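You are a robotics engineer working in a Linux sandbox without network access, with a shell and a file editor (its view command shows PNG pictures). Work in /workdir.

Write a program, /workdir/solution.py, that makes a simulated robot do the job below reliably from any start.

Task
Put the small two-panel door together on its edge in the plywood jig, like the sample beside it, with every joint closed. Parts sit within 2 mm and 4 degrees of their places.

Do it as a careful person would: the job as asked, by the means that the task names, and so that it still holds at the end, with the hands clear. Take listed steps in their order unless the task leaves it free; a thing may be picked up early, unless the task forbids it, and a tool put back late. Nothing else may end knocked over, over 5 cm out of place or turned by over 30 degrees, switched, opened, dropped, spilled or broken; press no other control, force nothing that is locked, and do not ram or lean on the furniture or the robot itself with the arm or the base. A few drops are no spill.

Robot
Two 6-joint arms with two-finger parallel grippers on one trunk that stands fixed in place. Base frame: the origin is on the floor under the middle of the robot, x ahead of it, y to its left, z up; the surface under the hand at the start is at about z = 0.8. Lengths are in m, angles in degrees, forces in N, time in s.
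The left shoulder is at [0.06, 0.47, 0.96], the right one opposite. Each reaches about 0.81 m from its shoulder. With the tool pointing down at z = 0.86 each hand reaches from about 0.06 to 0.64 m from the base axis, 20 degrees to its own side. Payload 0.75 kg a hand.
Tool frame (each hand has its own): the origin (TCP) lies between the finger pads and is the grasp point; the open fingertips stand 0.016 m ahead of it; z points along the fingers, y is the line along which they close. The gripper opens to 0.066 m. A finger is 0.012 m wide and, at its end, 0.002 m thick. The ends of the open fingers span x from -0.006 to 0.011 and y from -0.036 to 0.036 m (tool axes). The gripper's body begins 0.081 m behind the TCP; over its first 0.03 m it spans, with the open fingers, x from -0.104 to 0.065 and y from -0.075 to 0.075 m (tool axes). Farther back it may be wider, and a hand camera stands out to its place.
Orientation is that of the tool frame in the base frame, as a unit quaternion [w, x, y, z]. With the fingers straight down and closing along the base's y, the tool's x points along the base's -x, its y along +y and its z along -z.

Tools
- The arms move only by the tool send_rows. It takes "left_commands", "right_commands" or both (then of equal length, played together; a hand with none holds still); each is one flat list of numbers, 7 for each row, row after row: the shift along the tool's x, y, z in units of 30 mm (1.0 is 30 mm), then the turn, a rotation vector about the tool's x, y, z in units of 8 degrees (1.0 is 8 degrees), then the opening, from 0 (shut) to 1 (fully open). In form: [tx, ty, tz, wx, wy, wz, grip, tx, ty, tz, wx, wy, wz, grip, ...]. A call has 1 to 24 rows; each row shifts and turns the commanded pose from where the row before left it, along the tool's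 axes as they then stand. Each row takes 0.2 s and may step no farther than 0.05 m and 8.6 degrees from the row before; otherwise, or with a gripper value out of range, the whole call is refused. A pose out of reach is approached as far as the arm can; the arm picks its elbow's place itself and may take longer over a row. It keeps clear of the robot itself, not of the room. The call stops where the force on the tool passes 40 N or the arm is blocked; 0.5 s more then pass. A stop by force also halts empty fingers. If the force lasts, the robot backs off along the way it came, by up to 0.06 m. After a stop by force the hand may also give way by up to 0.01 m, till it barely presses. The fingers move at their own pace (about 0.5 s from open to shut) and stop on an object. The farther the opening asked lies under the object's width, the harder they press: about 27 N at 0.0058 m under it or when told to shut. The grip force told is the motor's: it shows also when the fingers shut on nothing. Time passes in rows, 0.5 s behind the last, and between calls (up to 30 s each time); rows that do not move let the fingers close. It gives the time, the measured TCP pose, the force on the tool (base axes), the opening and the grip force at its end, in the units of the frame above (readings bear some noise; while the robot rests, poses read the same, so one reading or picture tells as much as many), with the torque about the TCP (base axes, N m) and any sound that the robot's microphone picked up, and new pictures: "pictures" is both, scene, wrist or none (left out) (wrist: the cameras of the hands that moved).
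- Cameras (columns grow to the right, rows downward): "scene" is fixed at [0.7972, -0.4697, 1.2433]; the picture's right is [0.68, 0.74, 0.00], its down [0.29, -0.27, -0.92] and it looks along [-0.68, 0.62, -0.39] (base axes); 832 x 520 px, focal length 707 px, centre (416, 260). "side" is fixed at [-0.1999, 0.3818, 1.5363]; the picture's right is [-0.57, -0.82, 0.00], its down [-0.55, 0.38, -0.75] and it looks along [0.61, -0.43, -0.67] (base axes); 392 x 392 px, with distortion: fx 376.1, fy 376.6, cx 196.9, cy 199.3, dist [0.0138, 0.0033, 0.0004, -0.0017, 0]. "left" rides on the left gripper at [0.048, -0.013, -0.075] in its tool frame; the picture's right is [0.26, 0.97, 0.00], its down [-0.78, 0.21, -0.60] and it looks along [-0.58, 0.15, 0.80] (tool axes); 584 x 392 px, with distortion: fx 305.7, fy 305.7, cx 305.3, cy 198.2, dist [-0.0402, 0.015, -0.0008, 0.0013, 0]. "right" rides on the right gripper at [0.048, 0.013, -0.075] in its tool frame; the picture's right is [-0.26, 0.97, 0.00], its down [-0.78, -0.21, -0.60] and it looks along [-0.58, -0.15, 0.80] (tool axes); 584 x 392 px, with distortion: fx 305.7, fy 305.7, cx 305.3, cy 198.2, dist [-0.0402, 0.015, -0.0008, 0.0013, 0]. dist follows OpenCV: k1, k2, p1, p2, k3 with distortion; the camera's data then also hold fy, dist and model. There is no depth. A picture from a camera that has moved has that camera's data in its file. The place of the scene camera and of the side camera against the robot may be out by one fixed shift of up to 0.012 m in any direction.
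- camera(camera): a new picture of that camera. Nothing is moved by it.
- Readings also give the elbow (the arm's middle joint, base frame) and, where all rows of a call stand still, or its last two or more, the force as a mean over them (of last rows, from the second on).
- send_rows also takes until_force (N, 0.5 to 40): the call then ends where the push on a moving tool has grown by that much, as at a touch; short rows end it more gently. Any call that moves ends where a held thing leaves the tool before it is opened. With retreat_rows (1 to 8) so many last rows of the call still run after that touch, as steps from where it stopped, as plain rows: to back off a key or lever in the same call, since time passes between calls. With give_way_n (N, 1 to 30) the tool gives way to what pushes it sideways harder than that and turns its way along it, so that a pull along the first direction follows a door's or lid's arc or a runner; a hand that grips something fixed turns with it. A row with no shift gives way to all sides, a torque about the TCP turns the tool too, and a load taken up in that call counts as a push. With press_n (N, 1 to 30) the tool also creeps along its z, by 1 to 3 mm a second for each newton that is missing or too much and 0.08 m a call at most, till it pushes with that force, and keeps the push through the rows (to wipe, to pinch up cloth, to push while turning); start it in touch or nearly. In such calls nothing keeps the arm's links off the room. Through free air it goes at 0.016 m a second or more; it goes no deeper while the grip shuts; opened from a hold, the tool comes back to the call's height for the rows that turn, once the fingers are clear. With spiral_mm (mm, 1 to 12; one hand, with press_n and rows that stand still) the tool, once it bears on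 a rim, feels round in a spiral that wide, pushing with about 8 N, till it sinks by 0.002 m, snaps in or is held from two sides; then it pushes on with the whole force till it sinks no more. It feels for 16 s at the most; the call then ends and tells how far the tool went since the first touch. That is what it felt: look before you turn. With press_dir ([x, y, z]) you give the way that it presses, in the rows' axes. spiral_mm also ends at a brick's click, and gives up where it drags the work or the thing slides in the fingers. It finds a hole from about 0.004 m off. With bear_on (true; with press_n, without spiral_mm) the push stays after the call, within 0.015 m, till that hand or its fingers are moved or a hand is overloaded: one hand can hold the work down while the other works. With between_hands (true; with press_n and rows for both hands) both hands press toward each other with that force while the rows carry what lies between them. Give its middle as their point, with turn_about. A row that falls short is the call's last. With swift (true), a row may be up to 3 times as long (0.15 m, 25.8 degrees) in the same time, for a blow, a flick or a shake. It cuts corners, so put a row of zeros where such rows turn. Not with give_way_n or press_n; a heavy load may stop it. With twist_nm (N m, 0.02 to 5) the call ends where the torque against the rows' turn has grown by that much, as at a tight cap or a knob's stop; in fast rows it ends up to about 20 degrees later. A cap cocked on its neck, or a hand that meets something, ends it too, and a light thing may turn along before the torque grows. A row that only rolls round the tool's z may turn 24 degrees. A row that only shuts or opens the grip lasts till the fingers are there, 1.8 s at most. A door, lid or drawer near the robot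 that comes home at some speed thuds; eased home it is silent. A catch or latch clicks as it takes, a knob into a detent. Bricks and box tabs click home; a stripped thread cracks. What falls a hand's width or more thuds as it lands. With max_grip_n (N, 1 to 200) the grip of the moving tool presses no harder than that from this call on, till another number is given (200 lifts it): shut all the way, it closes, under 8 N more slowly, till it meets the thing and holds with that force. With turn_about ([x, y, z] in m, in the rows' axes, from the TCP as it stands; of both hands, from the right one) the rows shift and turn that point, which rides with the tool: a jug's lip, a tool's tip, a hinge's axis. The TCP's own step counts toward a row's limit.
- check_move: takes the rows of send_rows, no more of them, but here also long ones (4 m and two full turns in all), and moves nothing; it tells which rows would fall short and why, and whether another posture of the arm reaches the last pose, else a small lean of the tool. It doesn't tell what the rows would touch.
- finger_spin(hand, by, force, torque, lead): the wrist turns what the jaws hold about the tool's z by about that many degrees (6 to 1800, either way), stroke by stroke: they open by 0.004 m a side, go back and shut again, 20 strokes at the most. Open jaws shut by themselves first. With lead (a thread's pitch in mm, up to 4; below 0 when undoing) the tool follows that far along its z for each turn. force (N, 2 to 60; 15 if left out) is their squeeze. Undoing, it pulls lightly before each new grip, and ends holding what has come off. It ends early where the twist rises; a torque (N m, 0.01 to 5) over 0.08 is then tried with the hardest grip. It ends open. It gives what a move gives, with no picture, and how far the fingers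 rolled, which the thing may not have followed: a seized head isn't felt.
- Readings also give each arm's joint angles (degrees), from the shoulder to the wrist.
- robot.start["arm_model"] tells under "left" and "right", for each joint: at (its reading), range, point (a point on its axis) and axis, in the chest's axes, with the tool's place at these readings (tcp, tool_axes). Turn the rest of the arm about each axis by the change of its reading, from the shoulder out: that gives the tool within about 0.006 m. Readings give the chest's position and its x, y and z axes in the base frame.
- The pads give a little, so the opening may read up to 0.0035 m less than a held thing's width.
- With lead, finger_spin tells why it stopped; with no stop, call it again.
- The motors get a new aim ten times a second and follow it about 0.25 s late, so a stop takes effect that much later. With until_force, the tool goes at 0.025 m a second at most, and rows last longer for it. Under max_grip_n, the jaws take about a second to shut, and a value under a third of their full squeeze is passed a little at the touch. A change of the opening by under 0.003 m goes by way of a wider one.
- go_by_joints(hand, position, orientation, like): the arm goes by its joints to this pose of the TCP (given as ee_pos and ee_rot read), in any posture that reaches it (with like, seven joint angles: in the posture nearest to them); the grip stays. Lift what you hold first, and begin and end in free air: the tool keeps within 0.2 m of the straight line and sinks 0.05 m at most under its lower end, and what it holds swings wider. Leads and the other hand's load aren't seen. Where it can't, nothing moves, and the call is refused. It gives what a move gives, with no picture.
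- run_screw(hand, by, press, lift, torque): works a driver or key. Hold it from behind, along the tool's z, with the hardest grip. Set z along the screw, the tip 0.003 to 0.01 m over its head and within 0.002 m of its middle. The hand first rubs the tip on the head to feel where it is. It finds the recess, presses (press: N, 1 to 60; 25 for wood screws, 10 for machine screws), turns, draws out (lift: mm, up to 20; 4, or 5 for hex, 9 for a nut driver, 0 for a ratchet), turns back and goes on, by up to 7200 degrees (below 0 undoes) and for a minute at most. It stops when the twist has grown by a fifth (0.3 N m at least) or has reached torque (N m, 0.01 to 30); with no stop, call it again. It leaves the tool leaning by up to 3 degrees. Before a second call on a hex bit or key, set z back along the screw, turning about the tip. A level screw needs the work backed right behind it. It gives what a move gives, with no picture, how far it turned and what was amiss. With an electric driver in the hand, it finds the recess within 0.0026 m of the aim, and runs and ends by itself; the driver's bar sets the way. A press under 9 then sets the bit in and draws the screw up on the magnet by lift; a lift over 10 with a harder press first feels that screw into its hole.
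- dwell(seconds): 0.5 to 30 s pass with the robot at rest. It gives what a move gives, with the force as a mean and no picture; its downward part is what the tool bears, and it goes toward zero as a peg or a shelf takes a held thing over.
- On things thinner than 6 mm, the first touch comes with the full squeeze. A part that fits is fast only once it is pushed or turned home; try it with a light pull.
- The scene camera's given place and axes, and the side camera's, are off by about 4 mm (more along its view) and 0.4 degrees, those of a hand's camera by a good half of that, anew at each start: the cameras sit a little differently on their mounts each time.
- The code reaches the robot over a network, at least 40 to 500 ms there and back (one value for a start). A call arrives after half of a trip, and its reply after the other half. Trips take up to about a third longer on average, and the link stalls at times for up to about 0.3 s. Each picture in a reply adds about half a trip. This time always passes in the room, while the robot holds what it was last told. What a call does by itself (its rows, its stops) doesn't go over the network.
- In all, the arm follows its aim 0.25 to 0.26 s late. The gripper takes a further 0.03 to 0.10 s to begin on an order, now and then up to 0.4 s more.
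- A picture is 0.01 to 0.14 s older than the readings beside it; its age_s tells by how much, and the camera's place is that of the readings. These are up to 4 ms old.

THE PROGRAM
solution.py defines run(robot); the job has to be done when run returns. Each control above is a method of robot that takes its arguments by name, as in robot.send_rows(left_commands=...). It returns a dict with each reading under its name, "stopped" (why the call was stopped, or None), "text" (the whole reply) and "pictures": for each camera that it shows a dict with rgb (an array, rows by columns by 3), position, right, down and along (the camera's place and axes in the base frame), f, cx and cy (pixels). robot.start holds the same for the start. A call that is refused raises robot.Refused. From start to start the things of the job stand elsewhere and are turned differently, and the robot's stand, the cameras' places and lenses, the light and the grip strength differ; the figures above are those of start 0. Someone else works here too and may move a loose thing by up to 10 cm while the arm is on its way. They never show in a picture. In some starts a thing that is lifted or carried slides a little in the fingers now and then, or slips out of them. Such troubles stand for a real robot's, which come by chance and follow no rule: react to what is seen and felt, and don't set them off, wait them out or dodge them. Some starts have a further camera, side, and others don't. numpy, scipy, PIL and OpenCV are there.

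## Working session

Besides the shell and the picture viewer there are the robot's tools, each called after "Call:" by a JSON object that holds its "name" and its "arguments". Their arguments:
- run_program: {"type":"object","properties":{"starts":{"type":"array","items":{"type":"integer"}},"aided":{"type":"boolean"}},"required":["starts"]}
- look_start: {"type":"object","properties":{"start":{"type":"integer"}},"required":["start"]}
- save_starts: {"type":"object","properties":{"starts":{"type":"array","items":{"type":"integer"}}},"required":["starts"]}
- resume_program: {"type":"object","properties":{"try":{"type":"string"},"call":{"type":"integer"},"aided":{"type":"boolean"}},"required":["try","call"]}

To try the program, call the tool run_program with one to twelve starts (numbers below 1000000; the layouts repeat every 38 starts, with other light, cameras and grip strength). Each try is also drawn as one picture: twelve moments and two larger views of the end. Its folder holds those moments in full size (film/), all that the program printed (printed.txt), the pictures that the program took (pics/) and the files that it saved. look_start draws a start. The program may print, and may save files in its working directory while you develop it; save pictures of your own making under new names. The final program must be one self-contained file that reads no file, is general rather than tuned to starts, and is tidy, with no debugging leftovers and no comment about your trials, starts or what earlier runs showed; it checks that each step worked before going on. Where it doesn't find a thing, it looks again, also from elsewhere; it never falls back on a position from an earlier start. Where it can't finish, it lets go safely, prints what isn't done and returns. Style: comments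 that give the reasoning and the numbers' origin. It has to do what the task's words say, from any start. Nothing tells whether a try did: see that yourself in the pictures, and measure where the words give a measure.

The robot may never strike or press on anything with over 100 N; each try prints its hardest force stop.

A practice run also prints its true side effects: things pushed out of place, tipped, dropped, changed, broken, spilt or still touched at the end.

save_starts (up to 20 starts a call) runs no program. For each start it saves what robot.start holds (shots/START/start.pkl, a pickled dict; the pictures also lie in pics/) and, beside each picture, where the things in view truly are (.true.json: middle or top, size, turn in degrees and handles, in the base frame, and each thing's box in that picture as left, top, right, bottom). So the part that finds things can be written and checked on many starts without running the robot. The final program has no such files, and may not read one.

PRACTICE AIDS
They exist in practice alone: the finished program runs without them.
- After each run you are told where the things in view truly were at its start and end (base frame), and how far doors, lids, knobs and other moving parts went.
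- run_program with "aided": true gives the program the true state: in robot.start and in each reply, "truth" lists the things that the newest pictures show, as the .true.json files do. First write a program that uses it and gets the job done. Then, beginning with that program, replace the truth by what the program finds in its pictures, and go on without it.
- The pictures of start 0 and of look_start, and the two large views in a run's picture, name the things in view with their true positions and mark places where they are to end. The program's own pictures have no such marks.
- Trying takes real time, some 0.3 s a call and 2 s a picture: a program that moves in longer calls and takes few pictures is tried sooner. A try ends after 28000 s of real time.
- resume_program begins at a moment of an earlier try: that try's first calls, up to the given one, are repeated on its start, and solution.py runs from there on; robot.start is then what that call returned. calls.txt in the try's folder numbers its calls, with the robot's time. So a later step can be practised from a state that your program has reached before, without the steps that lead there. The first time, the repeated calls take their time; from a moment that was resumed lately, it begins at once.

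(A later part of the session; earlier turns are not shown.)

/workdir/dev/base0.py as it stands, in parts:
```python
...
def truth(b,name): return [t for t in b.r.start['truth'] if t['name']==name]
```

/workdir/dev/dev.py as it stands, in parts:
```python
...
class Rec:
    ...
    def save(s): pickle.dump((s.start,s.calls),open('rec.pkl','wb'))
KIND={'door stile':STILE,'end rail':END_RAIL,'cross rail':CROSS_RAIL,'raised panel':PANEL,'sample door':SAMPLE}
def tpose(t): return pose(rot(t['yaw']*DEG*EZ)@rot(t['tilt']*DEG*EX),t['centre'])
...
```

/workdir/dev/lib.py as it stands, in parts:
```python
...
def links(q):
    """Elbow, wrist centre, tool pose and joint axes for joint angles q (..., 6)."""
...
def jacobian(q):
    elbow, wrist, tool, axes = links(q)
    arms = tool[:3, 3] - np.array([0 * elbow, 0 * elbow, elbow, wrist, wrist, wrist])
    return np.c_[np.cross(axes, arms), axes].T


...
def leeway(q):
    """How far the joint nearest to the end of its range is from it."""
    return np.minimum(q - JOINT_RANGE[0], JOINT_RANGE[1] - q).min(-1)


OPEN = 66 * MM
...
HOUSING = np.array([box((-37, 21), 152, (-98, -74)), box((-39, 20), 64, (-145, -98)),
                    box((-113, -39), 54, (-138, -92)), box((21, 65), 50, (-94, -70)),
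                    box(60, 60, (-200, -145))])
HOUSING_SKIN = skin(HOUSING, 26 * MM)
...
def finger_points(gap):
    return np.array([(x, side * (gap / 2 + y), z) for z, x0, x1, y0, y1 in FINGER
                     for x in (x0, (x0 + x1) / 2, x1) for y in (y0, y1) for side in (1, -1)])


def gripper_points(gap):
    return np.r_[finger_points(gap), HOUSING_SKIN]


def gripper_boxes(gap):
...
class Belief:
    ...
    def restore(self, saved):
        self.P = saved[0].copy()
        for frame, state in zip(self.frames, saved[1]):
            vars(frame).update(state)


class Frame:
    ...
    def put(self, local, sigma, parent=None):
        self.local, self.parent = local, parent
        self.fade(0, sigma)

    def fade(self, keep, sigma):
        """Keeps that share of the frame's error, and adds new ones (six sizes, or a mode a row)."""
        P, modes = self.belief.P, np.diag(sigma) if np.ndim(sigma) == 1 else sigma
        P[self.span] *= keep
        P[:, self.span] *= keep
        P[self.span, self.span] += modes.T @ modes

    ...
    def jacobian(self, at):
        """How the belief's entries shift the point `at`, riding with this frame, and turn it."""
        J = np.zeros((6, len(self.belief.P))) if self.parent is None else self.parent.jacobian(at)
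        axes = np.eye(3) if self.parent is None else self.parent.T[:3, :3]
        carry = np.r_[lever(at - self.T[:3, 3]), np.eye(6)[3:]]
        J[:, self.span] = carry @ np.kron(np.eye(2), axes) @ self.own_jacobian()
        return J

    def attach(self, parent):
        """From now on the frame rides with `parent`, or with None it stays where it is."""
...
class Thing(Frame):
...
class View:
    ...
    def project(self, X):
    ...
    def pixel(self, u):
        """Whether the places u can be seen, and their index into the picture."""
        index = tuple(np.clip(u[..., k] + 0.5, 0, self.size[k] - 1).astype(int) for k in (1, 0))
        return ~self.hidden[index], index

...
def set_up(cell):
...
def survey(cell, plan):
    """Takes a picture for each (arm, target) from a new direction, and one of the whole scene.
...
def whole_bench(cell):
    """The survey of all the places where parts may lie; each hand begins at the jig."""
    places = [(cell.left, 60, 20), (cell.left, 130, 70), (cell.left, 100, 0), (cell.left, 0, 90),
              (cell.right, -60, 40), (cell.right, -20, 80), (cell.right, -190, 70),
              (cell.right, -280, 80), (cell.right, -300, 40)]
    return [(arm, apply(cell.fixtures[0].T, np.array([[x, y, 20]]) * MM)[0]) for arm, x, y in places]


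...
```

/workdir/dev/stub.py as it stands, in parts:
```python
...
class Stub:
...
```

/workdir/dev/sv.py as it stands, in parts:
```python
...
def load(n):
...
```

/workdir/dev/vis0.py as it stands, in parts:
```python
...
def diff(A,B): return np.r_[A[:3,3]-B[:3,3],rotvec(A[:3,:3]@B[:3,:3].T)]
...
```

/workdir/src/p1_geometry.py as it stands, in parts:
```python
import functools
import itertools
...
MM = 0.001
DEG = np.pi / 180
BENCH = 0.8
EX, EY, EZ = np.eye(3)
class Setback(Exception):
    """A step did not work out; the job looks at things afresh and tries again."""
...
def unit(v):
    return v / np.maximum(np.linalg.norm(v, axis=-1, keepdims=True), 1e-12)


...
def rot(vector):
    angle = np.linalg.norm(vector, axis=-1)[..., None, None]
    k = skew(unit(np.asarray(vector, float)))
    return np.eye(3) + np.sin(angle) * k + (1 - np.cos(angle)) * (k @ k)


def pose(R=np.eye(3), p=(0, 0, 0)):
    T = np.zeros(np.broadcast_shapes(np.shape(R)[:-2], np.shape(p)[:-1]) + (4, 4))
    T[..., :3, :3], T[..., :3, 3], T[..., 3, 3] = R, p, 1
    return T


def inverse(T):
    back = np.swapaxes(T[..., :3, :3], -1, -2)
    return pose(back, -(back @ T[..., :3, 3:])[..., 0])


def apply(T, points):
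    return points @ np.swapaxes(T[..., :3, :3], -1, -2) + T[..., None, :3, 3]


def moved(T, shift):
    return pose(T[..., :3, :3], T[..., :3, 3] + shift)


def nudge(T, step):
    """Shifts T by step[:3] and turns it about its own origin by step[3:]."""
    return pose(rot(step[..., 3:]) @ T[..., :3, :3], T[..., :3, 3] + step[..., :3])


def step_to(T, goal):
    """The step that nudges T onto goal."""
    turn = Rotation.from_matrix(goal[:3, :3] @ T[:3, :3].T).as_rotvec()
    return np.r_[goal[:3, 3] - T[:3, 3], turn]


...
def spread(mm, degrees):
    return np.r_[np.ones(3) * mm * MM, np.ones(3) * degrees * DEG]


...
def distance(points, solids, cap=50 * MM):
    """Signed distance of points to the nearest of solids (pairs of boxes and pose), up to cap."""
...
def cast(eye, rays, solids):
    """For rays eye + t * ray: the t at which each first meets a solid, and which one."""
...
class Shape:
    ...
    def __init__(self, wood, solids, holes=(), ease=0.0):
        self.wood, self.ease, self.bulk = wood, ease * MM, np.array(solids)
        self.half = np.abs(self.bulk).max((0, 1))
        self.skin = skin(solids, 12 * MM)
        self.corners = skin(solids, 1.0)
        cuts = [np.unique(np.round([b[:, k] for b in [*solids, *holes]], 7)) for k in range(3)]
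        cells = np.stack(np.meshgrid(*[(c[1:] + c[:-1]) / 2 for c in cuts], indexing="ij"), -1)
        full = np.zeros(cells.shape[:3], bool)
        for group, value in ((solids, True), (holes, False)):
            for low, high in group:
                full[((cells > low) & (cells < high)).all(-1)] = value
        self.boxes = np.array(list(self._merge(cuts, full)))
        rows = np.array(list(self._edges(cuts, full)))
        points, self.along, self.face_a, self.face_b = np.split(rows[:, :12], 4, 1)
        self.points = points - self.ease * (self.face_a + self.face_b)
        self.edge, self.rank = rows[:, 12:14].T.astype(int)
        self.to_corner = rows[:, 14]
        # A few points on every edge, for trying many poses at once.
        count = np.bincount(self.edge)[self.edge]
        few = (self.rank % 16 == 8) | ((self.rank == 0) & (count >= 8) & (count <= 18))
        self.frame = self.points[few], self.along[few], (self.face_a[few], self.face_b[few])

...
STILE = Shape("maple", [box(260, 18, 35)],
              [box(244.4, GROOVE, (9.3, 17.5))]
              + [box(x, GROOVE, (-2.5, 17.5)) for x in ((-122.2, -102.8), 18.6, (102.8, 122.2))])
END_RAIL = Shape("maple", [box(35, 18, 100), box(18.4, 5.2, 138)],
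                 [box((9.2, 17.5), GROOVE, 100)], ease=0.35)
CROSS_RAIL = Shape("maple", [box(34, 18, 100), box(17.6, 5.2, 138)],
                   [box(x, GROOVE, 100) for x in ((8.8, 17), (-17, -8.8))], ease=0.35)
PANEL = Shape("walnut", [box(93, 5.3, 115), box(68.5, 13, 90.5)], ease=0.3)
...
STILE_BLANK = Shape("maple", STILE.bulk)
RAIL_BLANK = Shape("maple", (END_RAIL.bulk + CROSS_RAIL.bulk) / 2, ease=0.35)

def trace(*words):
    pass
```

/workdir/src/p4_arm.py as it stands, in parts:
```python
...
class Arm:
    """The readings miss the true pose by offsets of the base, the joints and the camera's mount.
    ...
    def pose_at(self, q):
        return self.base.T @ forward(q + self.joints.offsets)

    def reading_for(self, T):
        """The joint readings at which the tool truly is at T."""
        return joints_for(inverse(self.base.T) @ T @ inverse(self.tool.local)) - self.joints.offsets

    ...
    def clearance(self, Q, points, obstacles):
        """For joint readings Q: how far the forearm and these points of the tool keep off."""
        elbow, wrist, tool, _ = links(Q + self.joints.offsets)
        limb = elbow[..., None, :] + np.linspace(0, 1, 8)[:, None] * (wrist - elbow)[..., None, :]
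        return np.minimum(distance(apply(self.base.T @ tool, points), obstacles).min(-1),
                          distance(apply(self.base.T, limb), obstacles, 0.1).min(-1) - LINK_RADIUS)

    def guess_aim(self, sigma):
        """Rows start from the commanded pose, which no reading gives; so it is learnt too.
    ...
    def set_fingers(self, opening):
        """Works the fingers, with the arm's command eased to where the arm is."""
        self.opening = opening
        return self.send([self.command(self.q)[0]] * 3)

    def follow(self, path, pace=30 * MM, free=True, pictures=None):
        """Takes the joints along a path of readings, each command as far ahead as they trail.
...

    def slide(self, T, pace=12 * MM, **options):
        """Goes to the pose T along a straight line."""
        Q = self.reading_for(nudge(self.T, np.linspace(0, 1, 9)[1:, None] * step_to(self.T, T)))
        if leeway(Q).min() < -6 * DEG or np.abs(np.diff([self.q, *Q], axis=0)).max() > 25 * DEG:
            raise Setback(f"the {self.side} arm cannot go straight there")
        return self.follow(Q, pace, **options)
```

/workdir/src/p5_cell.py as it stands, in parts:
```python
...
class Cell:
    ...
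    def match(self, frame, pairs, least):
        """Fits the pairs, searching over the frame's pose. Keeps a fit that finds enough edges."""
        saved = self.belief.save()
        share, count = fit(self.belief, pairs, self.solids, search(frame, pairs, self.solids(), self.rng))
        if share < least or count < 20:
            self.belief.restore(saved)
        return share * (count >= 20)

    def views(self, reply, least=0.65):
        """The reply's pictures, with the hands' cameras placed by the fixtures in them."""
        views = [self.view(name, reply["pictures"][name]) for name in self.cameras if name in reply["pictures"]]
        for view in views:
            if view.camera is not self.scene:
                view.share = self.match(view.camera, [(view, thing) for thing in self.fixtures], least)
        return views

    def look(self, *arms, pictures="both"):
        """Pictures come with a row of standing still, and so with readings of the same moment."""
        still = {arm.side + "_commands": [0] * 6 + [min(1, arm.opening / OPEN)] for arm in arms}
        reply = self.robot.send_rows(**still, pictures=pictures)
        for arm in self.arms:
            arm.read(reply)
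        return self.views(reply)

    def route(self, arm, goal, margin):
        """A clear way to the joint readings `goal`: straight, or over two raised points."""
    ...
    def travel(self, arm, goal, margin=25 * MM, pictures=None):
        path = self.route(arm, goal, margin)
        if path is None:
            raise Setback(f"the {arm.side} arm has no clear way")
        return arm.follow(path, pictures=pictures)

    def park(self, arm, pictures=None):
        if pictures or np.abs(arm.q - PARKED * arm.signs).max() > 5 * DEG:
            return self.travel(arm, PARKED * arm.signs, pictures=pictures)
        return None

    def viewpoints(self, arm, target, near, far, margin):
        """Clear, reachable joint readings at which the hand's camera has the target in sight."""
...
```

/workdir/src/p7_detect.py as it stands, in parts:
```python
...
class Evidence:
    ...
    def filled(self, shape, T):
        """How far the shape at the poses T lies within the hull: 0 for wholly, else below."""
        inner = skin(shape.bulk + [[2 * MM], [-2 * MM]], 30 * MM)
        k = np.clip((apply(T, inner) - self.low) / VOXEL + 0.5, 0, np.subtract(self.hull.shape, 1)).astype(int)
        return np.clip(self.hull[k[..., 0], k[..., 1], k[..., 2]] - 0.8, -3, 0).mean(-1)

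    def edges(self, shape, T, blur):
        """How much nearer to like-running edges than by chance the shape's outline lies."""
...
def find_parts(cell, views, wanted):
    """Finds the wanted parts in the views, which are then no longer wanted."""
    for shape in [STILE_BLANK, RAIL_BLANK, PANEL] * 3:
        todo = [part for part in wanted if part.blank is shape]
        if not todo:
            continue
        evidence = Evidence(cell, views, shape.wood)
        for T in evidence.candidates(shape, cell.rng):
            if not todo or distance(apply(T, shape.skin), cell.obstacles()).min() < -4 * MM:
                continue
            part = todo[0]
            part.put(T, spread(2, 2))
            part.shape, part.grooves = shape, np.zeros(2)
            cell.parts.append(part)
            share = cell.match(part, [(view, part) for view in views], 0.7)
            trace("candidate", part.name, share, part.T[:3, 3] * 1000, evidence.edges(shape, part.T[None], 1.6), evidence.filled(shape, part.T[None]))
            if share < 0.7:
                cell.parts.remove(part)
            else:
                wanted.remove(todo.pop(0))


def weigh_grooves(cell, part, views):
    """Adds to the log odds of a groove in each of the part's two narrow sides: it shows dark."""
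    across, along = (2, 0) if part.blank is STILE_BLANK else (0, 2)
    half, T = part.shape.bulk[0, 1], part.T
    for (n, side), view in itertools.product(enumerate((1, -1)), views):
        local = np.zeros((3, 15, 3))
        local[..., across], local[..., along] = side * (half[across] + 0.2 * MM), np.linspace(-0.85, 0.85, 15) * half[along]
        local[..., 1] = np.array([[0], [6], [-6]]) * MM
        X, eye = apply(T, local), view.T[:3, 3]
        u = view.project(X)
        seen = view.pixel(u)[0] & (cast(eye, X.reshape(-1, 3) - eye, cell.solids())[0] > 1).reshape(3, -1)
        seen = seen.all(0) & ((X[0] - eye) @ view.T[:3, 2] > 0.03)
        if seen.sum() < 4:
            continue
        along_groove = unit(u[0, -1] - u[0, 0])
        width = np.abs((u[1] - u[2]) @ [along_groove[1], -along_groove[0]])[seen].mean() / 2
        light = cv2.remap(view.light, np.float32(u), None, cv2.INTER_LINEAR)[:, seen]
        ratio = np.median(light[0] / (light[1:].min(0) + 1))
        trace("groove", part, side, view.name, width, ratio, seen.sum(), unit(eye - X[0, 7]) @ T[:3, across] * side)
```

```bash
cd /workdir && python - <<'E'
s=open('src/p7_detect.py').read()
s=s[:s.index("def weigh_grooves")]+'''def groove_marks(part, side):
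    """Points along the middle of one of the part's two narrow sides, and along both its flanks."""
    across, along = (EZ, EX) if part.blank is STILE_BLANK else (EX, EZ)
    half = part.blank.bulk[0, 1]
    line = side * across * (half + 0.2 * MM) + np.linspace(-0.85, 0.85, 15)[:, None] * along * half
    return apply(part.T, line + np.array([0, 6, -6])[:, None, None] * MM * EY)


def in_sight(eye, X, solids):
    return (cast(eye, X.reshape(-1, 3) - eye, solids)[0] > 1).reshape(X.shape[:-1])


def weigh_grooves(cell, part, views):
    """Adds to the log odds of a groove in each of the part's two narrow sides.

    From a width of 2.5 px on, a groove shows under 0.93 times as bright as its flanks.
    """
    for (n, side), view in itertools.product(enumerate((1, -1)), views):
        X = groove_marks(part, side)
        u = view.project(X)
        seen = (view.pixel(u)[0] & in_sight(view.T[:3, 3], X, cell.solids())
                & ((X - view.T[:3, 3]) @ view.T[:3, 2] > 0.03)).all(0)
        if seen.sum() >= 4:
            width = np.abs((u[1] - u[2]) @ (unit(u[0, -1] - u[0, 0])[::-1] * [1, -1]))[seen].mean() / 2
            light = cv2.remap(view.light, np.float32(u), None, cv2.INTER_LINEAR)[:, seen]
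            ratio = np.median(light[0] / (light[1:].min(0) + 1))
            part.grooves[n] += np.clip((0.93 - ratio) * 20, -2.5, 3) * np.clip(width - 2.3, 0, 1) * (ratio < 1.3)


def sort_parts(parts):
    """Gives stiles and rails their likeliest shapes, with the groove on their plus side.

    Of the three rails one has two grooves. Returns the parts that are still in doubt.
    """
    stiles, rails = ([part for part in parts if part.blank is blank] for blank in (STILE_BLANK, RAIL_BLANK))
    for part in stiles + rails:
        if part.grooves[1] > part.grooves[0]:
            part.local = part.local @ pose(rot(np.pi * (EX if part in stiles else EZ)))
            part.grooves = part.grooves[::-1]
    lesser = np.array([rail.grooves[1] for rail in rails])
    doubted = []
    for part in stiles + rails:
        lead = part.grooves[1] - lesser[[rail is not part for rail in rails]].max(initial=-9)
        part.shape = STILE if part in stiles else CROSS_RAIL if part is rails[lesser.argmax()] else END_RAIL
        if (part in rails and abs(lead) < 2) or (part.shape is not CROSS_RAIL and np.ptp(part.grooves) < 2):
            doubted.append(part)
    return doubted


def groove_viewpoint(cell, parts):
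    """The arm and joint readings from which most is to be learnt about these parts' sides."""
    sides = [(part, groove_marks(part, side)[:, 1::3], np.exp(-abs(odds) / 2))
             for part in parts for side, odds in zip((1, -1), part.grooves)]
    best, solids = (0.3, None, None), cell.solids()
    for arm, part in itertools.product(cell.arms, parts):
        Q = cell.viewpoints(arm, part.T[:3, 3], 0.16, 0.3, 25 * MM)[:50]
        for q, camera in zip(Q, arm.pose_at(Q) @ arm.camera.local):
            worth = 0
            for _, X, unknown in sides:
                rays = unit(apply(inverse(camera), X))
                width = 150 * np.linalg.norm(np.cross(rays[1] - rays[2], unit(rays[0, -1] - rays[0, 0])), axis=1)
                # The upper middle of the picture is clear of the fingers.
                seen = (rays[0, :, 2] > 0.8) & (rays[0, :, 1] < 0) & in_sight(camera[:3, 3], X, solids).all(0)
                worth += unknown * np.mean(seen * np.clip(width - 2.5, 0, 2))
            if worth > best[0]:
                best = worth, arm, q
    return best[1:]
'''
s=s.replace('''            trace("candidate", part.name, share, part.T[:3, 3] * 1000, evidence.edges(shape, part.T[None], 1.6), evidence.filled(shape, part.T[None]))
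            if share < 0.7:''','''            trace("candidate", part.name, share, part.T[:3, 3] * 1000)
            if share < shape.least:''').replace("for view in views], 0.7)","for view in views], shape.least)")
open('src/p7_detect.py','w').write(s)
s=open('src/p1_geometry.py').read()
s=s.replace('''        self.half = np.abs(self.bulk).max((0, 1))
''','''        # The share of its edges that a true fit finds at the least; those of walnut are faint.
        self.least = 0.55 if wood == "walnut" else 0.7
        self.half = np.abs(self.bulk).max((0, 1))
''')
s=s.replace('''

def trace(''','''
# The turns that leave a part looking the same.
HALF_TURNS = pose(rot(np.pi * np.eye(4, 3, -1)))
SYMMETRIES = {STILE: HALF_TURNS[[0, 3]], END_RAIL: HALF_TURNS[:2], CROSS_RAIL: HALF_TURNS, PANEL: HALF_TURNS}


def trace(''')
open('src/p1_geometry.py','w').write(s)
s=open('src/p5_cell.py').read()
s=s.replace('''    def views(self, reply''','''    def track(self, part, views, modes):
        """Finds a part again that may have moved by these modes, or by several times as much."""
        saved, best = self.belief.save(), (part.shape.least - 0.03, None)
        for size in (1, 3, 6):
            part.fade(1, modes * size)
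            share = self.match(part, [(view, part) for view in views], 0)
            if share > best[0] + 0.03:
                best = share, self.belief.save()
            self.belief.restore(saved)
            if share > part.shape.least + 0.13:
                break
        self.belief.restore(best[1] or saved)
        trace("track", part, best[0], size, best[1] is not None)
        return best[1] is not None

    def views(self, reply''')
open('src/p5_cell.py','w').write(s)
s=open('src/p4_arm.py').read()
s=s[:s.index("    def slide(")]+'''    def slide(self, *poses, pace=12 * MM, **options):
        """Goes through these poses along straight lines."""
        shares = np.linspace(0, 1, 7)[1:, None]
        Q = self.reading_for(np.concatenate([nudge(a, shares * step_to(a, b))
                                             for a, b in zip((self.T, *poses), poses)]))
        if leeway(Q).min() < -6 * DEG or np.abs(np.diff([self.q, *Q], axis=0)).max() > 25 * DEG:
            raise Setback(f"the {self.side} arm cannot go straight there")
        return self.follow(Q, pace, **options)
'''
open('src/p4_arm.py','w').write(s)
E
cat > src/p8_grasp.py <<'E'


# --------------------------------------------------------------------------------------
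# Choosing grasps
# --------------------------------------------------------------------------------------

# The fingers close in towards their tips, so the pads bear mainly on this patch.
PINCH = np.array([2.5, 0, 10]) * MM
PAD = np.array([(x, 0, z) for x in (-2, 2.5, 7) for z in (1, 6, 10, 14)]) * MM
# A hand comes and goes this far along its fingers, each of them this far off the part.
APPROACH, PLAY = 35 * MM, 4.5 * MM

# Tool poses in a part's axes, the part's width there, and a cost for a poor hold.
Grasps = collections.namedtuple("Grasps", "poses widths costs")


@functools.cache
def grasps(shape):
    ends = (-43, -34, -20, 0, 20, 34, 43)
    if shape is STILE:
        places = [(0, 1, itertools.product((-45, -25, -10, 0, 10, 25, 45), [0], (-11, -5, 5, 11))),
                  (0, 2, itertools.product((-30, 0, 30), (-2, 2), [0]))]
    elif shape is PANEL:
        places = [(1, 1, itertools.product((-24, -12, 0, 12, 24), [0], (-39, -30, 0, 30, 39)))]
    else:
        places = [(0, 0, itertools.product([0], (-3, 0, 3), ends)),
                  (0, 1, itertools.product((-10, 0, 10), [0], ends)),
                  (1, 0, itertools.product([0], [0], (-61, 61)))]
    angles = np.arange(0, 360, 7.5)[:, None] * DEG
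    poses, widths, costs = [], [], []
    for block, axis, points in places:
        half, closing = shape.bulk[block, 1], np.eye(3)[axis]
        for point, side in itertools.product(np.array(list(points)) * MM, (closing, -closing)):
            across = np.roll(closing, 1)
            R = rot(angles * closing) @ np.c_[across, side, np.cross(across, side)]
            T = pose(R, point - R @ PINCH)
            borne = (np.abs(apply(T, PAD)) < half).all(-1).mean(-1)
            fingers, housing = (distance(apply(inverse(T), shape.skin), [(boxes, np.eye(4))]).min(-1)
                                for boxes in (gripper_boxes(2 * (half[axis] + MM)), HOUSING))
            # The part's weight turns it in the fingers the more, the farther off they hold.
            lever_cost = (np.linalg.norm(point) / (50 * MM)) ** 2 * (2 if shape is STILE else 0.3)
            good = (borne > 0.24) & (fingers > 0) & (housing > 7 * MM)
            poses.append(T[good])
            widths.append(np.full(good.sum(), 2 * half[axis]))
            costs.append((3 * (1 - borne) ** 2 + lever_cost + np.exp(1 - housing / (7 * MM)))[good])
    return Grasps(*map(np.concatenate, (poses, widths, costs)))


def posture_cost(Q):
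    """Grows as the joints near the ends of their ranges; infinite beyond."""
    free = leeway(Q)
    return np.where(free > 0, np.exp(-np.abs(free) / (8 * DEG)) + 0.3 * Q[..., 3] ** 2, np.inf)


def backed(T, length):
    return moved(T, -length * T[..., :3, 2])


def reach_cost(cell, arm, part, tool, widths, rise, lenient=0):
    """The cost of holding the part with these tool poses, by the joints' and the hand's room.

    The hand has to come and go along its fingers, and to move the part upright by `rise`.
    """
    way = arm.reading_for(np.stack([tool, backed(tool, APPROACH), moved(tool, rise * EZ)], 1))
    cost = np.minimum(posture_cost(way), np.where(leeway(way) > -lenient * DEG, 3, np.inf)).max(1)
    cost[np.ptp(way, axis=1).max(1) > 50 * DEG] = np.inf
    obstacles, room = cell.obstacles(part), np.full(len(tool), -np.inf)
    near = np.concatenate([apply(thing.T, thing.shape.skin) for thing in cell.parts + cell.fixtures
                           if thing is not part])
    near = near[((near > tool[:, :3, 3].min(0) - 0.13) & (near < tool[:, :3, 3].max(0) + 0.13)).all(1)]
    for width in np.unique(widths):
        k = np.flatnonzero(np.isfinite(cost) & (widths == width))
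        # The fingertips may all but touch things; the rest of the hand keeps well off.
        tips = distance(apply(tool[k], finger_points(width + 2 * PLAY)), obstacles).min(-1)
        k, tips = k[tips > -lenient * MM], tips[tips > -lenient * MM]
        body = arm.clearance(way[k], HOUSING_SKIN, obstacles).min(-1) - 7 * MM
        k, tips, body = (values[body > -lenient * MM] for values in (k, tips, body))
        outline = [(gripper_boxes(width + 2 * PLAY), np.eye(4))]
        room[k] = np.minimum(tips, distance(apply(inverse(tool[k]), near), outline, 15 * MM).min(-1, initial=1))
        cost[k] += 3 * np.exp(-room[k].clip(-3 * MM) / (2 * MM)) + 2 * np.exp(-body / (8 * MM))
    return np.where(room > -lenient * MM, cost, np.inf)


def apart_cost(given, given_width, taking):
    """The cost of each grasp of `taking` beside the other hand's, as that stays and as it goes."""
    cost = np.zeros(len(taking.poses))
    giver = [(gripper_boxes(given_width + 2 * PLAY), backed(given, back)) for back in (0, APPROACH)]
    for width in np.unique(taking.widths):
        T = taking.poses[taking.widths == width]
        points = np.r_[gripper_points(width + 2 * PLAY), [[0, 0, -0.25]]]
        room = distance(np.concatenate([apply(backed(T, back), points) for back in (0, APPROACH)], 1), giver).min(1)
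        cost[taking.widths == width] = np.where(room > 8 * MM, 4 * np.exp(-room / (12 * MM)), np.inf)
    # Hands that come from the same side would have their forearms cross.
    return cost + np.where(taking.poses[:, :3, 2] @ given[:3, 2] < 0.4, 0, np.inf)


def some(choice, costs, count, rng):
    """Up to `count` of the cheaper grasps, with these costs; chance keeps them varied."""
    k = np.argsort(costs + rng.uniform(0, 1, len(costs)))[:count]
    k = k[np.isfinite(costs[k])]
    return Grasps(choice.poses[k], choice.widths[k], costs[k])


def meeting(cell, giver, part, G):
    """Joint readings of the giver at which its mate can take the part with the grasp G."""
    taker, count = giver.mate, 12000
    T = pose(Rotation.random(count, cell.rng).as_matrix(),
             cell.rng.uniform((0.27, -0.2, 0.93), (0.42, 0.15, 1.1), (count, 3)))
    held = inverse(part.local)
    ways = [arm.reading_for(np.stack([T @ grasp, T @ backed(grasp, APPROACH)], 1))
            for arm, grasp in ((giver, held), (taker, G))]
    # Low and away from the jig, a part that slips does the least harm.
    cost = sum(posture_cost(way).max(1) + np.ptp(way, axis=1).max(1) for way in ways) \
        + 8 * T[:, 2, 3] + 8 * T[:, 0, 3] + 0.2 * np.abs(ways[0][:, 0] - giver.q).max(1)
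    obstacles = cell.obstacles(part)
    for k in np.argsort(cost)[:min(300, np.isfinite(cost).sum())]:
        (give, _), (take, _) = Q = ways[0][k], ways[1][k]
        if giver.clearance(Q[0], giver.points(), obstacles).min() > 25 * MM \
                and taker.clearance(Q[1], gripper_points(OPEN), obstacles).min() > 25 * MM \
                and taker.clearance(take, HOUSING_SKIN, giver.solids(give)) > 15 * MM \
                and giver.clearance(give, HOUSING_SKIN, taker.solids(take)) > 15 * MM:
            return give
    return None
E
cat > src/p9_hands.py <<'E'


# --------------------------------------------------------------------------------------
# Taking, handing over, putting in and letting go
# --------------------------------------------------------------------------------------

def slips(part):
    """How a part moves in the fingers: it slides along the pads, and above all it pivots."""
    pivot = np.r_[np.cross(EY, part.local[:3, 3] - PINCH), EY] * 3 * DEG
    return np.r_[np.diag(np.r_[MM, 0.3 * MM, MM, np.full(3, 0.7 * DEG)]), [pivot]]


def see_load(cell, arm, views, size=1.0):
    part = arm.load
    if arm.gap < arm.width - 4 * MM:
        raise Setback(f"the {part.name} has slipped out of the {arm.side} hand")
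    return cell.track(part, views, slips(part) * size)


def close_on(cell, arm, part, G, width):
    """Brings the hand before the part, sees that it is there, and takes hold of it."""
    giver = arm.mate if arm.mate.load is part else None
    arm.opening = width + 2 * PLAY + 20 * MM
    views = cell.views(cell.travel(arm, arm.reading_for(backed(part.T @ G, APPROACH)), pictures="both"))
    if not (see_load(cell, giver, views) if giver else cell.track(part, views, spread(1, 1))):
        raise Setback(f"the {part.name} is not where it was")
    goal, arm.opening = part.T @ G, width + 2 * PLAY
    if np.linalg.norm(step_to(arm.T, backed(goal, APPROACH))[:3]) > 15 * MM:
        raise Setback(f"the {part.name} has moved")
    arm.slide(backed(goal, 0.8 * APPROACH), goal, pace=8 * MM)
    # Off the middle, one finger would shove the part before the other meets it.
    if (np.abs(step_to(arm.T, goal)[:3] @ goal[:3, :3]) > np.array([2.5, 1.5, 2]) * MM).any():
        arm.slide(goal)
    trace("grasp", part, arm.side, step_to(arm.T, goal)[:3] @ goal[:3, :3] * 1000, goal[:3, 2], apply(G, PINCH[None]) * 1000, width)
    arm.set_fingers(0)
    if not -3.5 * MM < arm.gap - width < 3 * MM:
        let_go(arm, width)
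        raise Setback(f"the {arm.side} hand missed the {part.name}")
    part.attach(arm.tool)
    part.fade(1, slips(part))
    arm.load, arm.width = part, width


def let_go(arm, width, pictures=None):
    arm.load = None
    arm.set_fingers(width + 2 * PLAY)
    return arm.slide(backed(arm.T, APPROACH), pace=8 * MM, pictures=pictures)


def pick_up(cell, arm, part, G, width, rise):
    cell.park(arm.mate)
    close_on(cell, arm, part, G, width)
    see_load(cell, arm, cell.views(arm.slide(moved(arm.T, rise * EZ), pictures="both")))


def hand_over(cell, giver, taking):
    """Passes the load to the other hand, which takes one of the grasps `taking`."""
    part, taker = giver.load, giver.mate
    cost = taking.costs + apart_cost(inverse(part.local), giver.width, taking)
    for k in np.argsort(cost)[:min(12, np.isfinite(cost).sum())]:
        place = meeting(cell, giver, part, taking.poses[k])
        if place is not None:
            break
    else:
        raise Setback(f"the hands find no way to pass the {part.name}")
    cell.park(taker)
    cell.travel(giver, place)
    close_on(cell, taker, part, taking.poses[k], taking.widths[k])
    let_go(giver, giver.width)
    cell.park(giver)
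    see_load(cell, taker, cell.look(taker))


def put_down(cell, arm):
    """Lays the load on a free patch of the bench: a rail flat, a stile on its edge."""
    part, count, rng = arm.load, 1500, cell.rng
    up = EZ if part.shape is STILE else EY
    face = rot(np.cross(up, EZ) * np.pi / 2) @ HALF_TURNS[rng.integers(4, size=count), :3, :3]
    T = pose(rot(rng.uniform(0, 2 * np.pi, (count, 1)) * EZ) @ face,
             rng.uniform((0.24, -0.55, 0), (0.5, 0.2, 0), (count, 3)) + (BENCH + part.shape.half @ up) * EZ)
    room = distance(apply(moved(T, 0.1 * MM * EZ), part.shape.skin), cell.obstacles(part)[1:]).min(1)
    edge = apply(T, part.shape.corners)[..., 0].min(1) - 0.2
    T, room = T[np.minimum(room, edge) > 10 * MM], room[np.minimum(room, edge) > 10 * MM]
    # A leaning part is held askew, and may be let go from a little above the bench.
    for above in (0, 5 * MM, 12 * MM) if len(T) else ():
        tool = moved(T, above * EZ) @ inverse(part.local)
        cost = reach_cost(cell, arm, part, tool, np.full(len(T), arm.width), 40 * MM) + 4 * np.exp(-room / (15 * MM))
        if np.isfinite(cost.min()):
            break
    else:
        raise Setback(f"the {arm.side} hand finds no place for the {part.name}")
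    goal = tool[cost.argmin()]
    cell.travel(arm, arm.reading_for(moved(goal, 40 * MM * EZ)))
    arm.slide(moved(goal, -2 * MM * EZ), pace=8 * MM, free=False)
    part.put(T[cost.argmin()], spread(1, 1))
    if not cell.track(part, cell.views(let_go(arm, arm.width, "both")), spread(2, 2)):
        raise Setback(f"the {part.name} is not where it was put down")


class Insertion:
    """Puts the load into its place, which has half a millimetre of play and a small lead-in.

    The joints stick and slip by a millimetre or so. So the part is lined up just above each
    opening until it happens to be right, and then lowered by the shoulder alone: the other
    joints stay stuck, and the part lands where it was aimed.
    """

    def __init__(self, cell, arm, seat, goal, neighbours):
        self.cell, self.arm, self.part = cell, arm, arm.load
        self.seat, self.goal, self.neighbours = seat, goal, neighbours
        # The two lower corners, which have to find the openings.
        half = self.part.shape.half
        self.tips = np.array([[x, 0, -np.sign(goal()[2, 2]) * half[2]] for x in (-seat.span, seat.span)])

    def offsets(self):
        """Where the tips are against their final places."""
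        return apply(self.part.T, self.tips) - apply(self.goal(), self.tips)

    def height(self):
        return self.offsets()[:, 2].mean()

    def tool_at(self, height, shift=0):
        return moved(self.goal(), height * EZ + shift) @ inverse(self.part.local)

    def see(self, views, size=1.0):
        for part in self.neighbours:
            self.cell.track(part, views, spread(0.15, 0.2))
        found = see_load(self.cell, self.arm, views, size)
        trace("see", self.part, self.offsets().ravel() * 1000, self.doubt() * 1000)
        return found

    def doubt(self):
        """How well the tips' sideways place against the jig is known."""
        J = np.array([(self.part.jacobian(at) - self.cell.fixtures[0].jacobian(at))[:2]
                      for at in apply(self.part.T, self.tips)]).reshape(4, -1)
        return np.sqrt(np.diag(J @ self.cell.belief.P @ J.T).max())

    def call_observer(self):
        """Has the other hand look at the tips, from close by and from across the scene camera's view."""
        cell, observer = self.cell, self.arm.mate
        tips = apply(self.part.T, self.tips)
        Q = cell.viewpoints(observer, tips.mean(0), 0.15, 0.32, 35 * MM)[:120]
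        eyes = (observer.pose_at(Q) @ observer.camera.local)[:, :3, 3]
        solids = cell.solids() + self.arm.solids()
        marks = apply(self.part.T, self.part.shape.corners)
        across = unit(np.cross(tips.mean(0) - cell.scene.T[:3, 3], EZ))
        worth = [(cast(eye, marks - eye, solids)[0] > 0.9).mean() / np.linalg.norm(eye - tips.mean(0))
                 * (0.5 + abs(unit(eye - tips.mean(0)) @ across)) for eye in eyes]
        for k in np.argsort(worth)[:-4:-1]:
            if (path := cell.route(observer, Q[k], 25 * MM)) is not None:
                observer.follow(path)
                return True
        return False

    def enter(self, level, shift):
        """Lines the tips up over the opening at that height, and tries whether they go in."""
        arm = self.arm
        shoulder = arm.base.T[:3, 3]
        swing = np.cross(arm.base.T[:3, :3] @ links(arm.q + arm.joints.offsets)[3][1],
                         apply(self.goal(), self.tips).mean(0) + level * EZ - shoulder)
        drift = swing / -swing[2] * [1, 1, 0]
        for tolerance in np.array([0.6, 0.7, 0.9, 1.2, np.inf]) * MM:
            offsets = self.offsets()
            above = offsets[:, 2:] - level
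            miss = np.abs(offsets + drift * (above + MM) - shift)[:, :2].max()
            if miss < tolerance and (tolerance == np.inf or above.max() < 9 * MM):
                break
            arm.slide(self.tool_at(level + 4.5 * MM, shift - drift * 5.5 * MM), pace=6 * MM)
        # Eight millimetres too far make about 4 N, too little to turn the part in the fingers.
        arm.follow([arm.q + np.eye(6)[1] * (above.mean() + 8 * MM) / -swing[2]], 4 * MM, free=False)
        trace("peck", self.part, level * 1000, tolerance * 1000, miss * 1000, above.ravel() * 1000, (self.height() - level) * 1000)
        return self.height() < level - 2.5 * MM

    def push_home(self):
        """Lowers the part in steps that press with 10 N at most, and jiggles it where it catches."""
        arm, stalls = self.arm, 0
        for _ in range(12):
            height = self.height()
            if height < MM or stalls > 2:
                break
            target = max(height - 22 * MM, -5 * MM)
            arm.slide(self.tool_at(target), pace=5 * MM, free=False)
            if self.height() > max(target + 7 * MM, MM):
                stalls += 1
                target = self.height() - 8 * MM
                sways = [way * size * (1.5 + stalls) * MM for way in (EX, EY) for size in (1, -1)]
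                arm.slide(*[self.tool_at(target, sway) for sway in sways + [0]], pace=4 * MM, free=False)
            trace("push", self.part, target * 1000, self.offsets().ravel() * 1000, stalls)

    def is_in(self):
        """Whether the pictures show both tips so far in that the part can be let go."""
        arm = self.arm
        arms = [arm, arm.mate][:1 + self.observed]
        found, offsets = self.see(self.cell.look(*arms)), self.offsets()
        return found and offsets[:, 2].max() < self.seat.safe and np.abs(offsets[:, :2]).max() < 3 * MM

    observed = False

    def run(self):
        arm, cell, top = self.arm, self.cell, self.seat.levels[0]
        cell.park(arm.mate)
        reply = cell.travel(arm, arm.reading_for(self.tool_at(top + 16 * MM)), pictures="both")
        found = self.see(cell.views(reply))
        for attempt in range(10):
            if not self.observed and (self.doubt() > 0.5 * MM or attempt >= 2 or not found):
                self.observed = self.call_observer()
                found = self.see(cell.look(arm, arm.mate), 0.3 if found else 1)
            if not found:
                raise Setback(f"the {self.part.name} is not to be made out in the hand")
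            # Should the pictures be out by the same amount each time, chance makes up for it.
            shift = cell.rng.normal(size=3) * [1, 1, 0] * 0.15 * MM * min(attempt, 5)
            if all(self.enter(level, shift) for level in self.seat.levels):
                self.push_home()
                if self.is_in():
                    return
            arm.slide(moved(arm.T, max(top + 7 * MM - self.offsets()[:, 2].min(), 5 * MM) * EZ), pace=6 * MM)
            found = self.see(cell.look(*[arm, arm.mate][:1 + self.observed]))
        raise Setback(f"the {self.part.name} does not go in")
E
cat > src/pa_job.py <<'E'


# --------------------------------------------------------------------------------------
# The job
# --------------------------------------------------------------------------------------

# A part's place in the jig's axes. Parts go in by stages. `levels` are the heights over the
# place at which the part meets an opening, with tips `span` to either side of its middle;
# less than `safe` above the place it cannot fall over any more.
Seat = collections.namedtuple("Seat", "name stage shape turn x z levels span safe")
SEATS = [Seat(name, stage, shape, turn, x * MM, z * MM, tuple(np.multiply(levels, MM)), span * MM, safe * MM)
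         for name, stage, shape, turn, x, z, levels, span, safe in (
             ("bottom stile", 0, STILE, 0, 0, 29.5, (15.6,), 125, 9),
             ("cross rail", 1, CROSS_RAIL, 0, 0, 97, (19,), 9, 7),
             ("left rail", 1, END_RAIL, 3, 112.5, 97, (19,), 9, 7),
             ("right rail", 1, END_RAIL, 0, -112.5, 97, (19,), 9, 7),
             ("left panel", 2, PANEL, 0, 56, 96.5, (127, 108), 45, 12),
             ("right panel", 2, PANEL, 0, -56, 96.5, (127, 108), 45, 12),
             ("top stile", 3, STILE, 1, 0, 164.5, (19,), 112, 9))]
LIFT = 45 * MM
# What a handover costs in the units of the grasp costs.
HANDOVER = 3.0


def misfit(part, T):
    """The step from the pose T, or the like pose nearest to the part, to the part."""
    return min((step_to(T @ turn, part.T) for turn in SYMMETRIES[part.shape]),
               key=lambda step: np.linalg.norm(step[3:]))


class Job:
    def __init__(self, robot):
        self.cell, self.lost = Cell(robot), []

    # ---- What lies where

    def begin(self):
        cell = self.cell
        set_up(cell)
        kinds = [("stile", STILE_BLANK)] * 2 + [("rail", RAIL_BLANK)] * 3
        self.lost = [Thing(cell.belief, name, blank, np.eye(4), spread(0, 0)) for name, blank in kinds]
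        # The panels are looked for in the two slots of their rack first.
        for y in (-28 * MM, 28 * MM):
            slot = cell.fixtures[1].T @ pose(p=(0, y, 61.5 * MM))
            cell.parts.append(Thing(cell.belief, "panel", PANEL, slot, spread(5, 1)))

    def take_stock(self):
        """Looks the whole bench over: checks the known parts, and searches for the others."""
        cell = self.cell
        views = survey(cell, whole_bench(cell))
        for part in list(cell.parts):
            if not cell.track(part, views, spread(1, 1)):
                cell.parts.remove(part)
                self.lost.append(part)
        find_parts(cell, views, self.lost)
        if self.lost:
            raise Setback("not to be found: " + ", ".join(part.name for part in self.lost))
        self.read_grooves(views)
        for _ in range(6):
            arm, q = groove_viewpoint(cell, sort_parts(cell.parts))
            if arm is None:
                break
            cell.park(arm.mate)
            views = cell.views(cell.travel(arm, q, pictures="wrist"))
            for part in cell.parts:
                cell.match(part, [(view, part) for view in views], part.shape.least)
            self.read_grooves(views)
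        sort_parts(cell.parts)
        trace("stock", cell.parts)

    def read_grooves(self, views):
        for part in self.cell.parts:
            if part.blank is not PANEL:
                weigh_grooves(self.cell, part, views)

    def place_of(self, seat):
        """The seat's pose; the door stands where the bottom stile has come to lie in the jig."""
        base = self.cell.fixtures[0].T
        if seat.stage and (stile := self.occupant(SEATS[0])):
            base = nudge(base, misfit(stile, self.place_of(SEATS[0])) * [1, 1, 0, 0, 0, 1])
        return base @ pose(p=(seat.x, 0, seat.z)) @ HALF_TURNS[seat.turn]

    def occupant(self, seat):
        """The part that is in the seat, if not yet home then at least safely begun."""
        for part in self.cell.parts:
            if part.shape is seat.shape and part.parent is None:
                step = np.abs(misfit(part, self.place_of(seat)))
                if step[:2].max() < 5 * MM and step[2] < seat.safe and step[3:].max() < 5 * DEG:
                    return part
        return None

    def gap(self, seat):
        """How far the seat's part stands proud of its place, at the higher end."""
        step = misfit(self.occupant(seat), self.place_of(seat))
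        return step[2] + abs(step[3:] @ self.place_of(seat)[:3, 1]) * seat.span

    def loose_parts(self):
        seated = [self.occupant(seat) for seat in SEATS]
        return [part for part in self.cell.parts if part not in seated]

    def in_the_way(self, part, T, rise):
        """The loose parts that the part would meet on its way up from the pose T."""
        swept = [(part.shape.bulk, moved(T, height * EZ)) for height in np.arange(5 * MM, rise, 8 * MM)]
        margin = -MM if T is part.local else 3 * MM
        return [other for other in self.loose_parts() if other is not part
                and distance(apply(other.T, other.shape.skin), swept).min() < margin]

    # ---- Choosing what to do

    def lift_for(self, part):
        """Enough to get the part out of whatever it stands in."""
        jig = self.cell.fixtures[0].T
        inside = part.shape is PANEL and np.abs(apply(inverse(jig), part.T[None, :3, 3])[0, :2] / [0.13, 0.02]).max() < 1
        return 135 * MM if inside else LIFT

    def taking_costs(self, arm, part, lenient=0):
        choice = grasps(part.shape)
        return reach_cost(self.cell, arm, part, part.T @ choice.poses, choice.widths, self.lift_for(part), lenient)

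    def placing_costs(self, arm, part, seat, choice, lenient=0):
        """For each of the part's like poses in the seat, and each grasp."""
        return np.array([reach_cost(self.cell, arm, part, self.place_of(seat) @ turn @ choice.poses,
                                    choice.widths, seat.levels[0] + 16 * MM, lenient)
                         for turn in SYMMETRIES[part.shape]])

    def onward(self, arm, part, seat):
        """Grasps for the arm to take the part over with: such as place it, else such as pass it back."""
        choice = grasps(part.shape)
        placing = self.placing_costs(arm, part, seat, choice).min(0)
        return Grasps(*map(np.concatenate, zip(some(choice, choice.costs + placing, 200, self.cell.rng),
                                               some(choice, choice.costs + 8, 100, self.cell.rng))))

    def best_start(self, part, seat, lenient):
        """The cheapest way to pick the part up for the seat: its cost, the arm and the grasp."""
        choice, best = grasps(part.shape), (np.inf, None, None, None)
        taking = {arm: choice.costs + self.taking_costs(arm, part, lenient) for arm in self.cell.arms}
        for arm, cost in taking.items():
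            cost = cost + (self.placing_costs(arm, part, seat, choice).min(0) if seat else 0)
            if cost.min() < best[0]:
                best = cost.min(), arm, choice.poses[cost.argmin()], choice.widths[cost.argmin()]
        for arm, cost in taking.items():
            if seat and cost.min() + HANDOVER + 0.5 < best[0]:
                onward = self.onward(arm.mate, part, seat)
                for G, width, first in zip(*some(choice, cost, 14, self.cell.rng)):
                    total = first + HANDOVER + min(20, (onward.costs + apart_cost(G, width, onward)).min())
                    if total < best[0]:
                        best = total, arm, G, width
        return best

    def advance(self, seats):
        """Fills one of these seats, or clears the way for it."""
        cell, loose = self.cell, self.loose_parts()
        for lenient in (0, 2):
            options = []
            for seat, part in itertools.product(seats, loose):
                if part.shape is seat.shape:
                    blocking = self.in_the_way(part, part.local, LIFT) \
                        + self.in_the_way(part, self.place_of(seat), seat.levels[0] + 30 * MM)
                    cell.parts = [other for other in cell.parts if other not in blocking]
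                    cost, *start = self.best_start(part, seat, lenient)
                    cell.parts += blocking
                    options.append((cost + 4 * len(blocking), seat, part, start, blocking))
            cost, seat, part, (arm, G, width), blocking = min(options, key=lambda option: option[0])
            if np.isfinite(cost):
                break
        else:
            # No hand gets at it; the part that lies nearest may be what hinders it.
            blocking = sorted((other for other in loose if other is not part),
                              key=lambda other: distance(apply(other.T, other.shape.skin), [part.solid], 1).min())[:1]
        trace("plan", seat.name, part, cost, arm and arm.side, blocking)
        if blocking:
            self.set_aside(max(blocking, key=lambda other: other.T[2, 3]))
        elif arm is None:
            raise Setback(f"no hand gets at the {part.name}")
        else:
            pick_up(cell, arm, part, G, width, self.lift_for(part))
            self.deliver(arm, seat)

    # ---- Doing it

    def set_aside(self, part):
        _, arm, G, width = min((self.best_start(part, None, lenient) for lenient in (0, 2)), key=lambda start: start[0])
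        if arm is None:
            raise Setback(f"no hand gets at the {part.name}")
        pick_up(self.cell, arm, part, G, width, self.lift_for(part))
        put_down(self.cell, arm)

    def deliver(self, arm, seat):
        cell, part = self.cell, arm.load
        for _ in range(4):
            held = Grasps(inverse(part.local)[None], np.array([arm.width]), None)
            costs = self.placing_costs(arm, part, seat, held, lenient=2)[:, 0]
            trace("deliver", arm.side, costs)
            if np.isfinite(costs.min()):
                break
            hand_over(cell, arm, self.onward(arm.mate, part, seat))
            arm = arm.mate
        else:
            raise Setback(f"no hand can bring the {part.name} to its place")
        turn = SYMMETRIES[part.shape][costs.argmin()]
        neighbours = [self.occupant(other) for other in SEATS if other.stage == min(seat.stage - 1, 1)]
        Insertion(cell, arm, seat, lambda: self.place_of(seat) @ turn, [n for n in neighbours if n]).run()
        part.put(self.place_of(seat) @ turn, spread(0.5, 0.5))
        views = cell.views(let_go(arm, arm.width, "both"))
        if not cell.track(part, views, spread(1, 1)) or self.occupant(seat) is not part:
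            raise Setback(f"the {seat.name} has not stayed in its place")
        trace("placed", seat.name, part, self.gap(seat) * 1000)

    def tidy_up(self):
        """Frees the hands after a setback; what they hold is put down, not dropped."""
        cell = self.cell
        for arm in cell.arms:
            if arm.load and arm.gap < arm.width - 4 * MM:
                cell.parts.remove(arm.load)
                self.lost.append(arm.load)
                arm.load = None
            if arm.load:
                put_down(cell, arm)
        for arm in cell.arms:
            arm.opening = OPEN if arm.clearance(arm.q, gripper_points(OPEN), cell.obstacles()) > 8 * MM else arm.opening

    def run(self):
        self.begin()
        unsure = True
        for _ in range(30):
            try:
                if unsure:
                    self.tidy_up()
                    self.take_stock()
                    unsure = False
                empty = [seat for seat in SEATS if self.occupant(seat) is None]
                if not empty:
                    break
                self.advance([seat for seat in empty if seat.stage == empty[0].stage])
            except Setback as setback:
                print(setback)
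                trace("SETBACK", setback)
                unsure = True
        for arm in self.cell.arms:
            self.cell.park(arm)


def run(robot):
    Job(robot).run()
E
sed -i 's/^import functools/import collections\nimport functools/' src/p1_geometry.py; python build.py
cat > dev/mock.py <<'E'
"""Logic and planning test with vision switched off: python mock.py STARTS"""
import os; os.environ['OPENBLAS_NUM_THREADS']='1'
from dev import *
from stub import Stub
V_='-v' in sys.argv
def fmt(w):
    if isinstance(w,Thing): return w.name
    if isinstance(w,list): return str([fmt(x) for x in w])
    return '%.2f'%w if isinstance(w,float) else str(w)
lib.trace=lambda *a:(V_ or a[0] in('plan','deliver','SETBACK')) and print('  ',*map(fmt,a))
Cell.views=lambda s,r,least=0:[]; Cell.track=lambda *a:True; Insertion.doubt=lambda s:0.0006
_sf=Arm.set_fingers
def read(s,reply,_r=Arm.read):
    _r(s,reply)
    if getattr(s,'opening',1)==0: s.gap=s.w
Arm.read=read
_c=lib.close_on
def close_on(cell,arm,part,G,w): arm.w=w-.0007; _c(cell,arm,part,G,w)
lib.close_on=close_on
lib.SAG*=0; lib.FRICTION*=0
for n in [a for a in sys.argv[1:] if a!='-v']:
    c,V,off=pickle.load(open(f'/tmp/found{n}.pkl','rb')); r=Stub(n); c.robot=r; c.spare=itertools.cycle(c.spare)
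    for a in c.arms: a.robot=r; a.read(r.start); a.guess_aim(spread(0,0)); a.doubt*=0
    for p in c.parts[2:]:
        G=tpose(p.truth); k=2 if p.name=='stile' else 0; s=p.T[:3,k]@G[:3,k]
        p.grooves=np.array([9.,9.]) if p.truth['name']=='cross rail' else np.array([9.,-9.])*np.sign(s)
    sort_parts(c.parts); j=Job.__new__(Job); j.cell=c; j.lost=[]; j.begin=lambda:0; cnt=[0]
    def stock():
        cnt[0]+=1
        if cnt[0]>3: raise KeyboardInterrupt
    j.take_stock=stock; t0=time.process_time(); print('start',n)
    try: j.run()
    except KeyboardInterrupt: pass
    print(' done',[bool(j.occupant(s)) for s in SEATS].count(True),'calls',r.n,'t %.0f cpu %.0f'%(r.t,time.process_time()-t0),flush=True)
E
cd dev; timeout 300 python mock.py 1 -v 2>&1 | cut -c1-150 | tail -70
```

```text
start 1
Traceback (most recent call last):
  File "/workdir/dev/mock.py", line 32, in <module>
    try: j.run()
         ~~~~~^^
  File "/workdir/dev/lib.py", line 1810, in run
    self.advance([seat for seat in empty if seat.stage == empty[0].stage])
    ~~~~~~~~~~~~^^^^^^^^^^^^^^^^^^^^^^^^^^^^^^^^^^^^^^^^^^^^^^^^^^^^^^^^^^
  File "/workdir/dev/lib.py", line 1739, in advance
    cost, seat, part, (arm, G, width), blocking = min(options, key=lambda option: option[0])
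                                                  ~~~^^^^^^^^^^^^^^^^^^^^^^^^^^^^^^^^^^^^^^^
ValueError: min() iterable argument is empty
```

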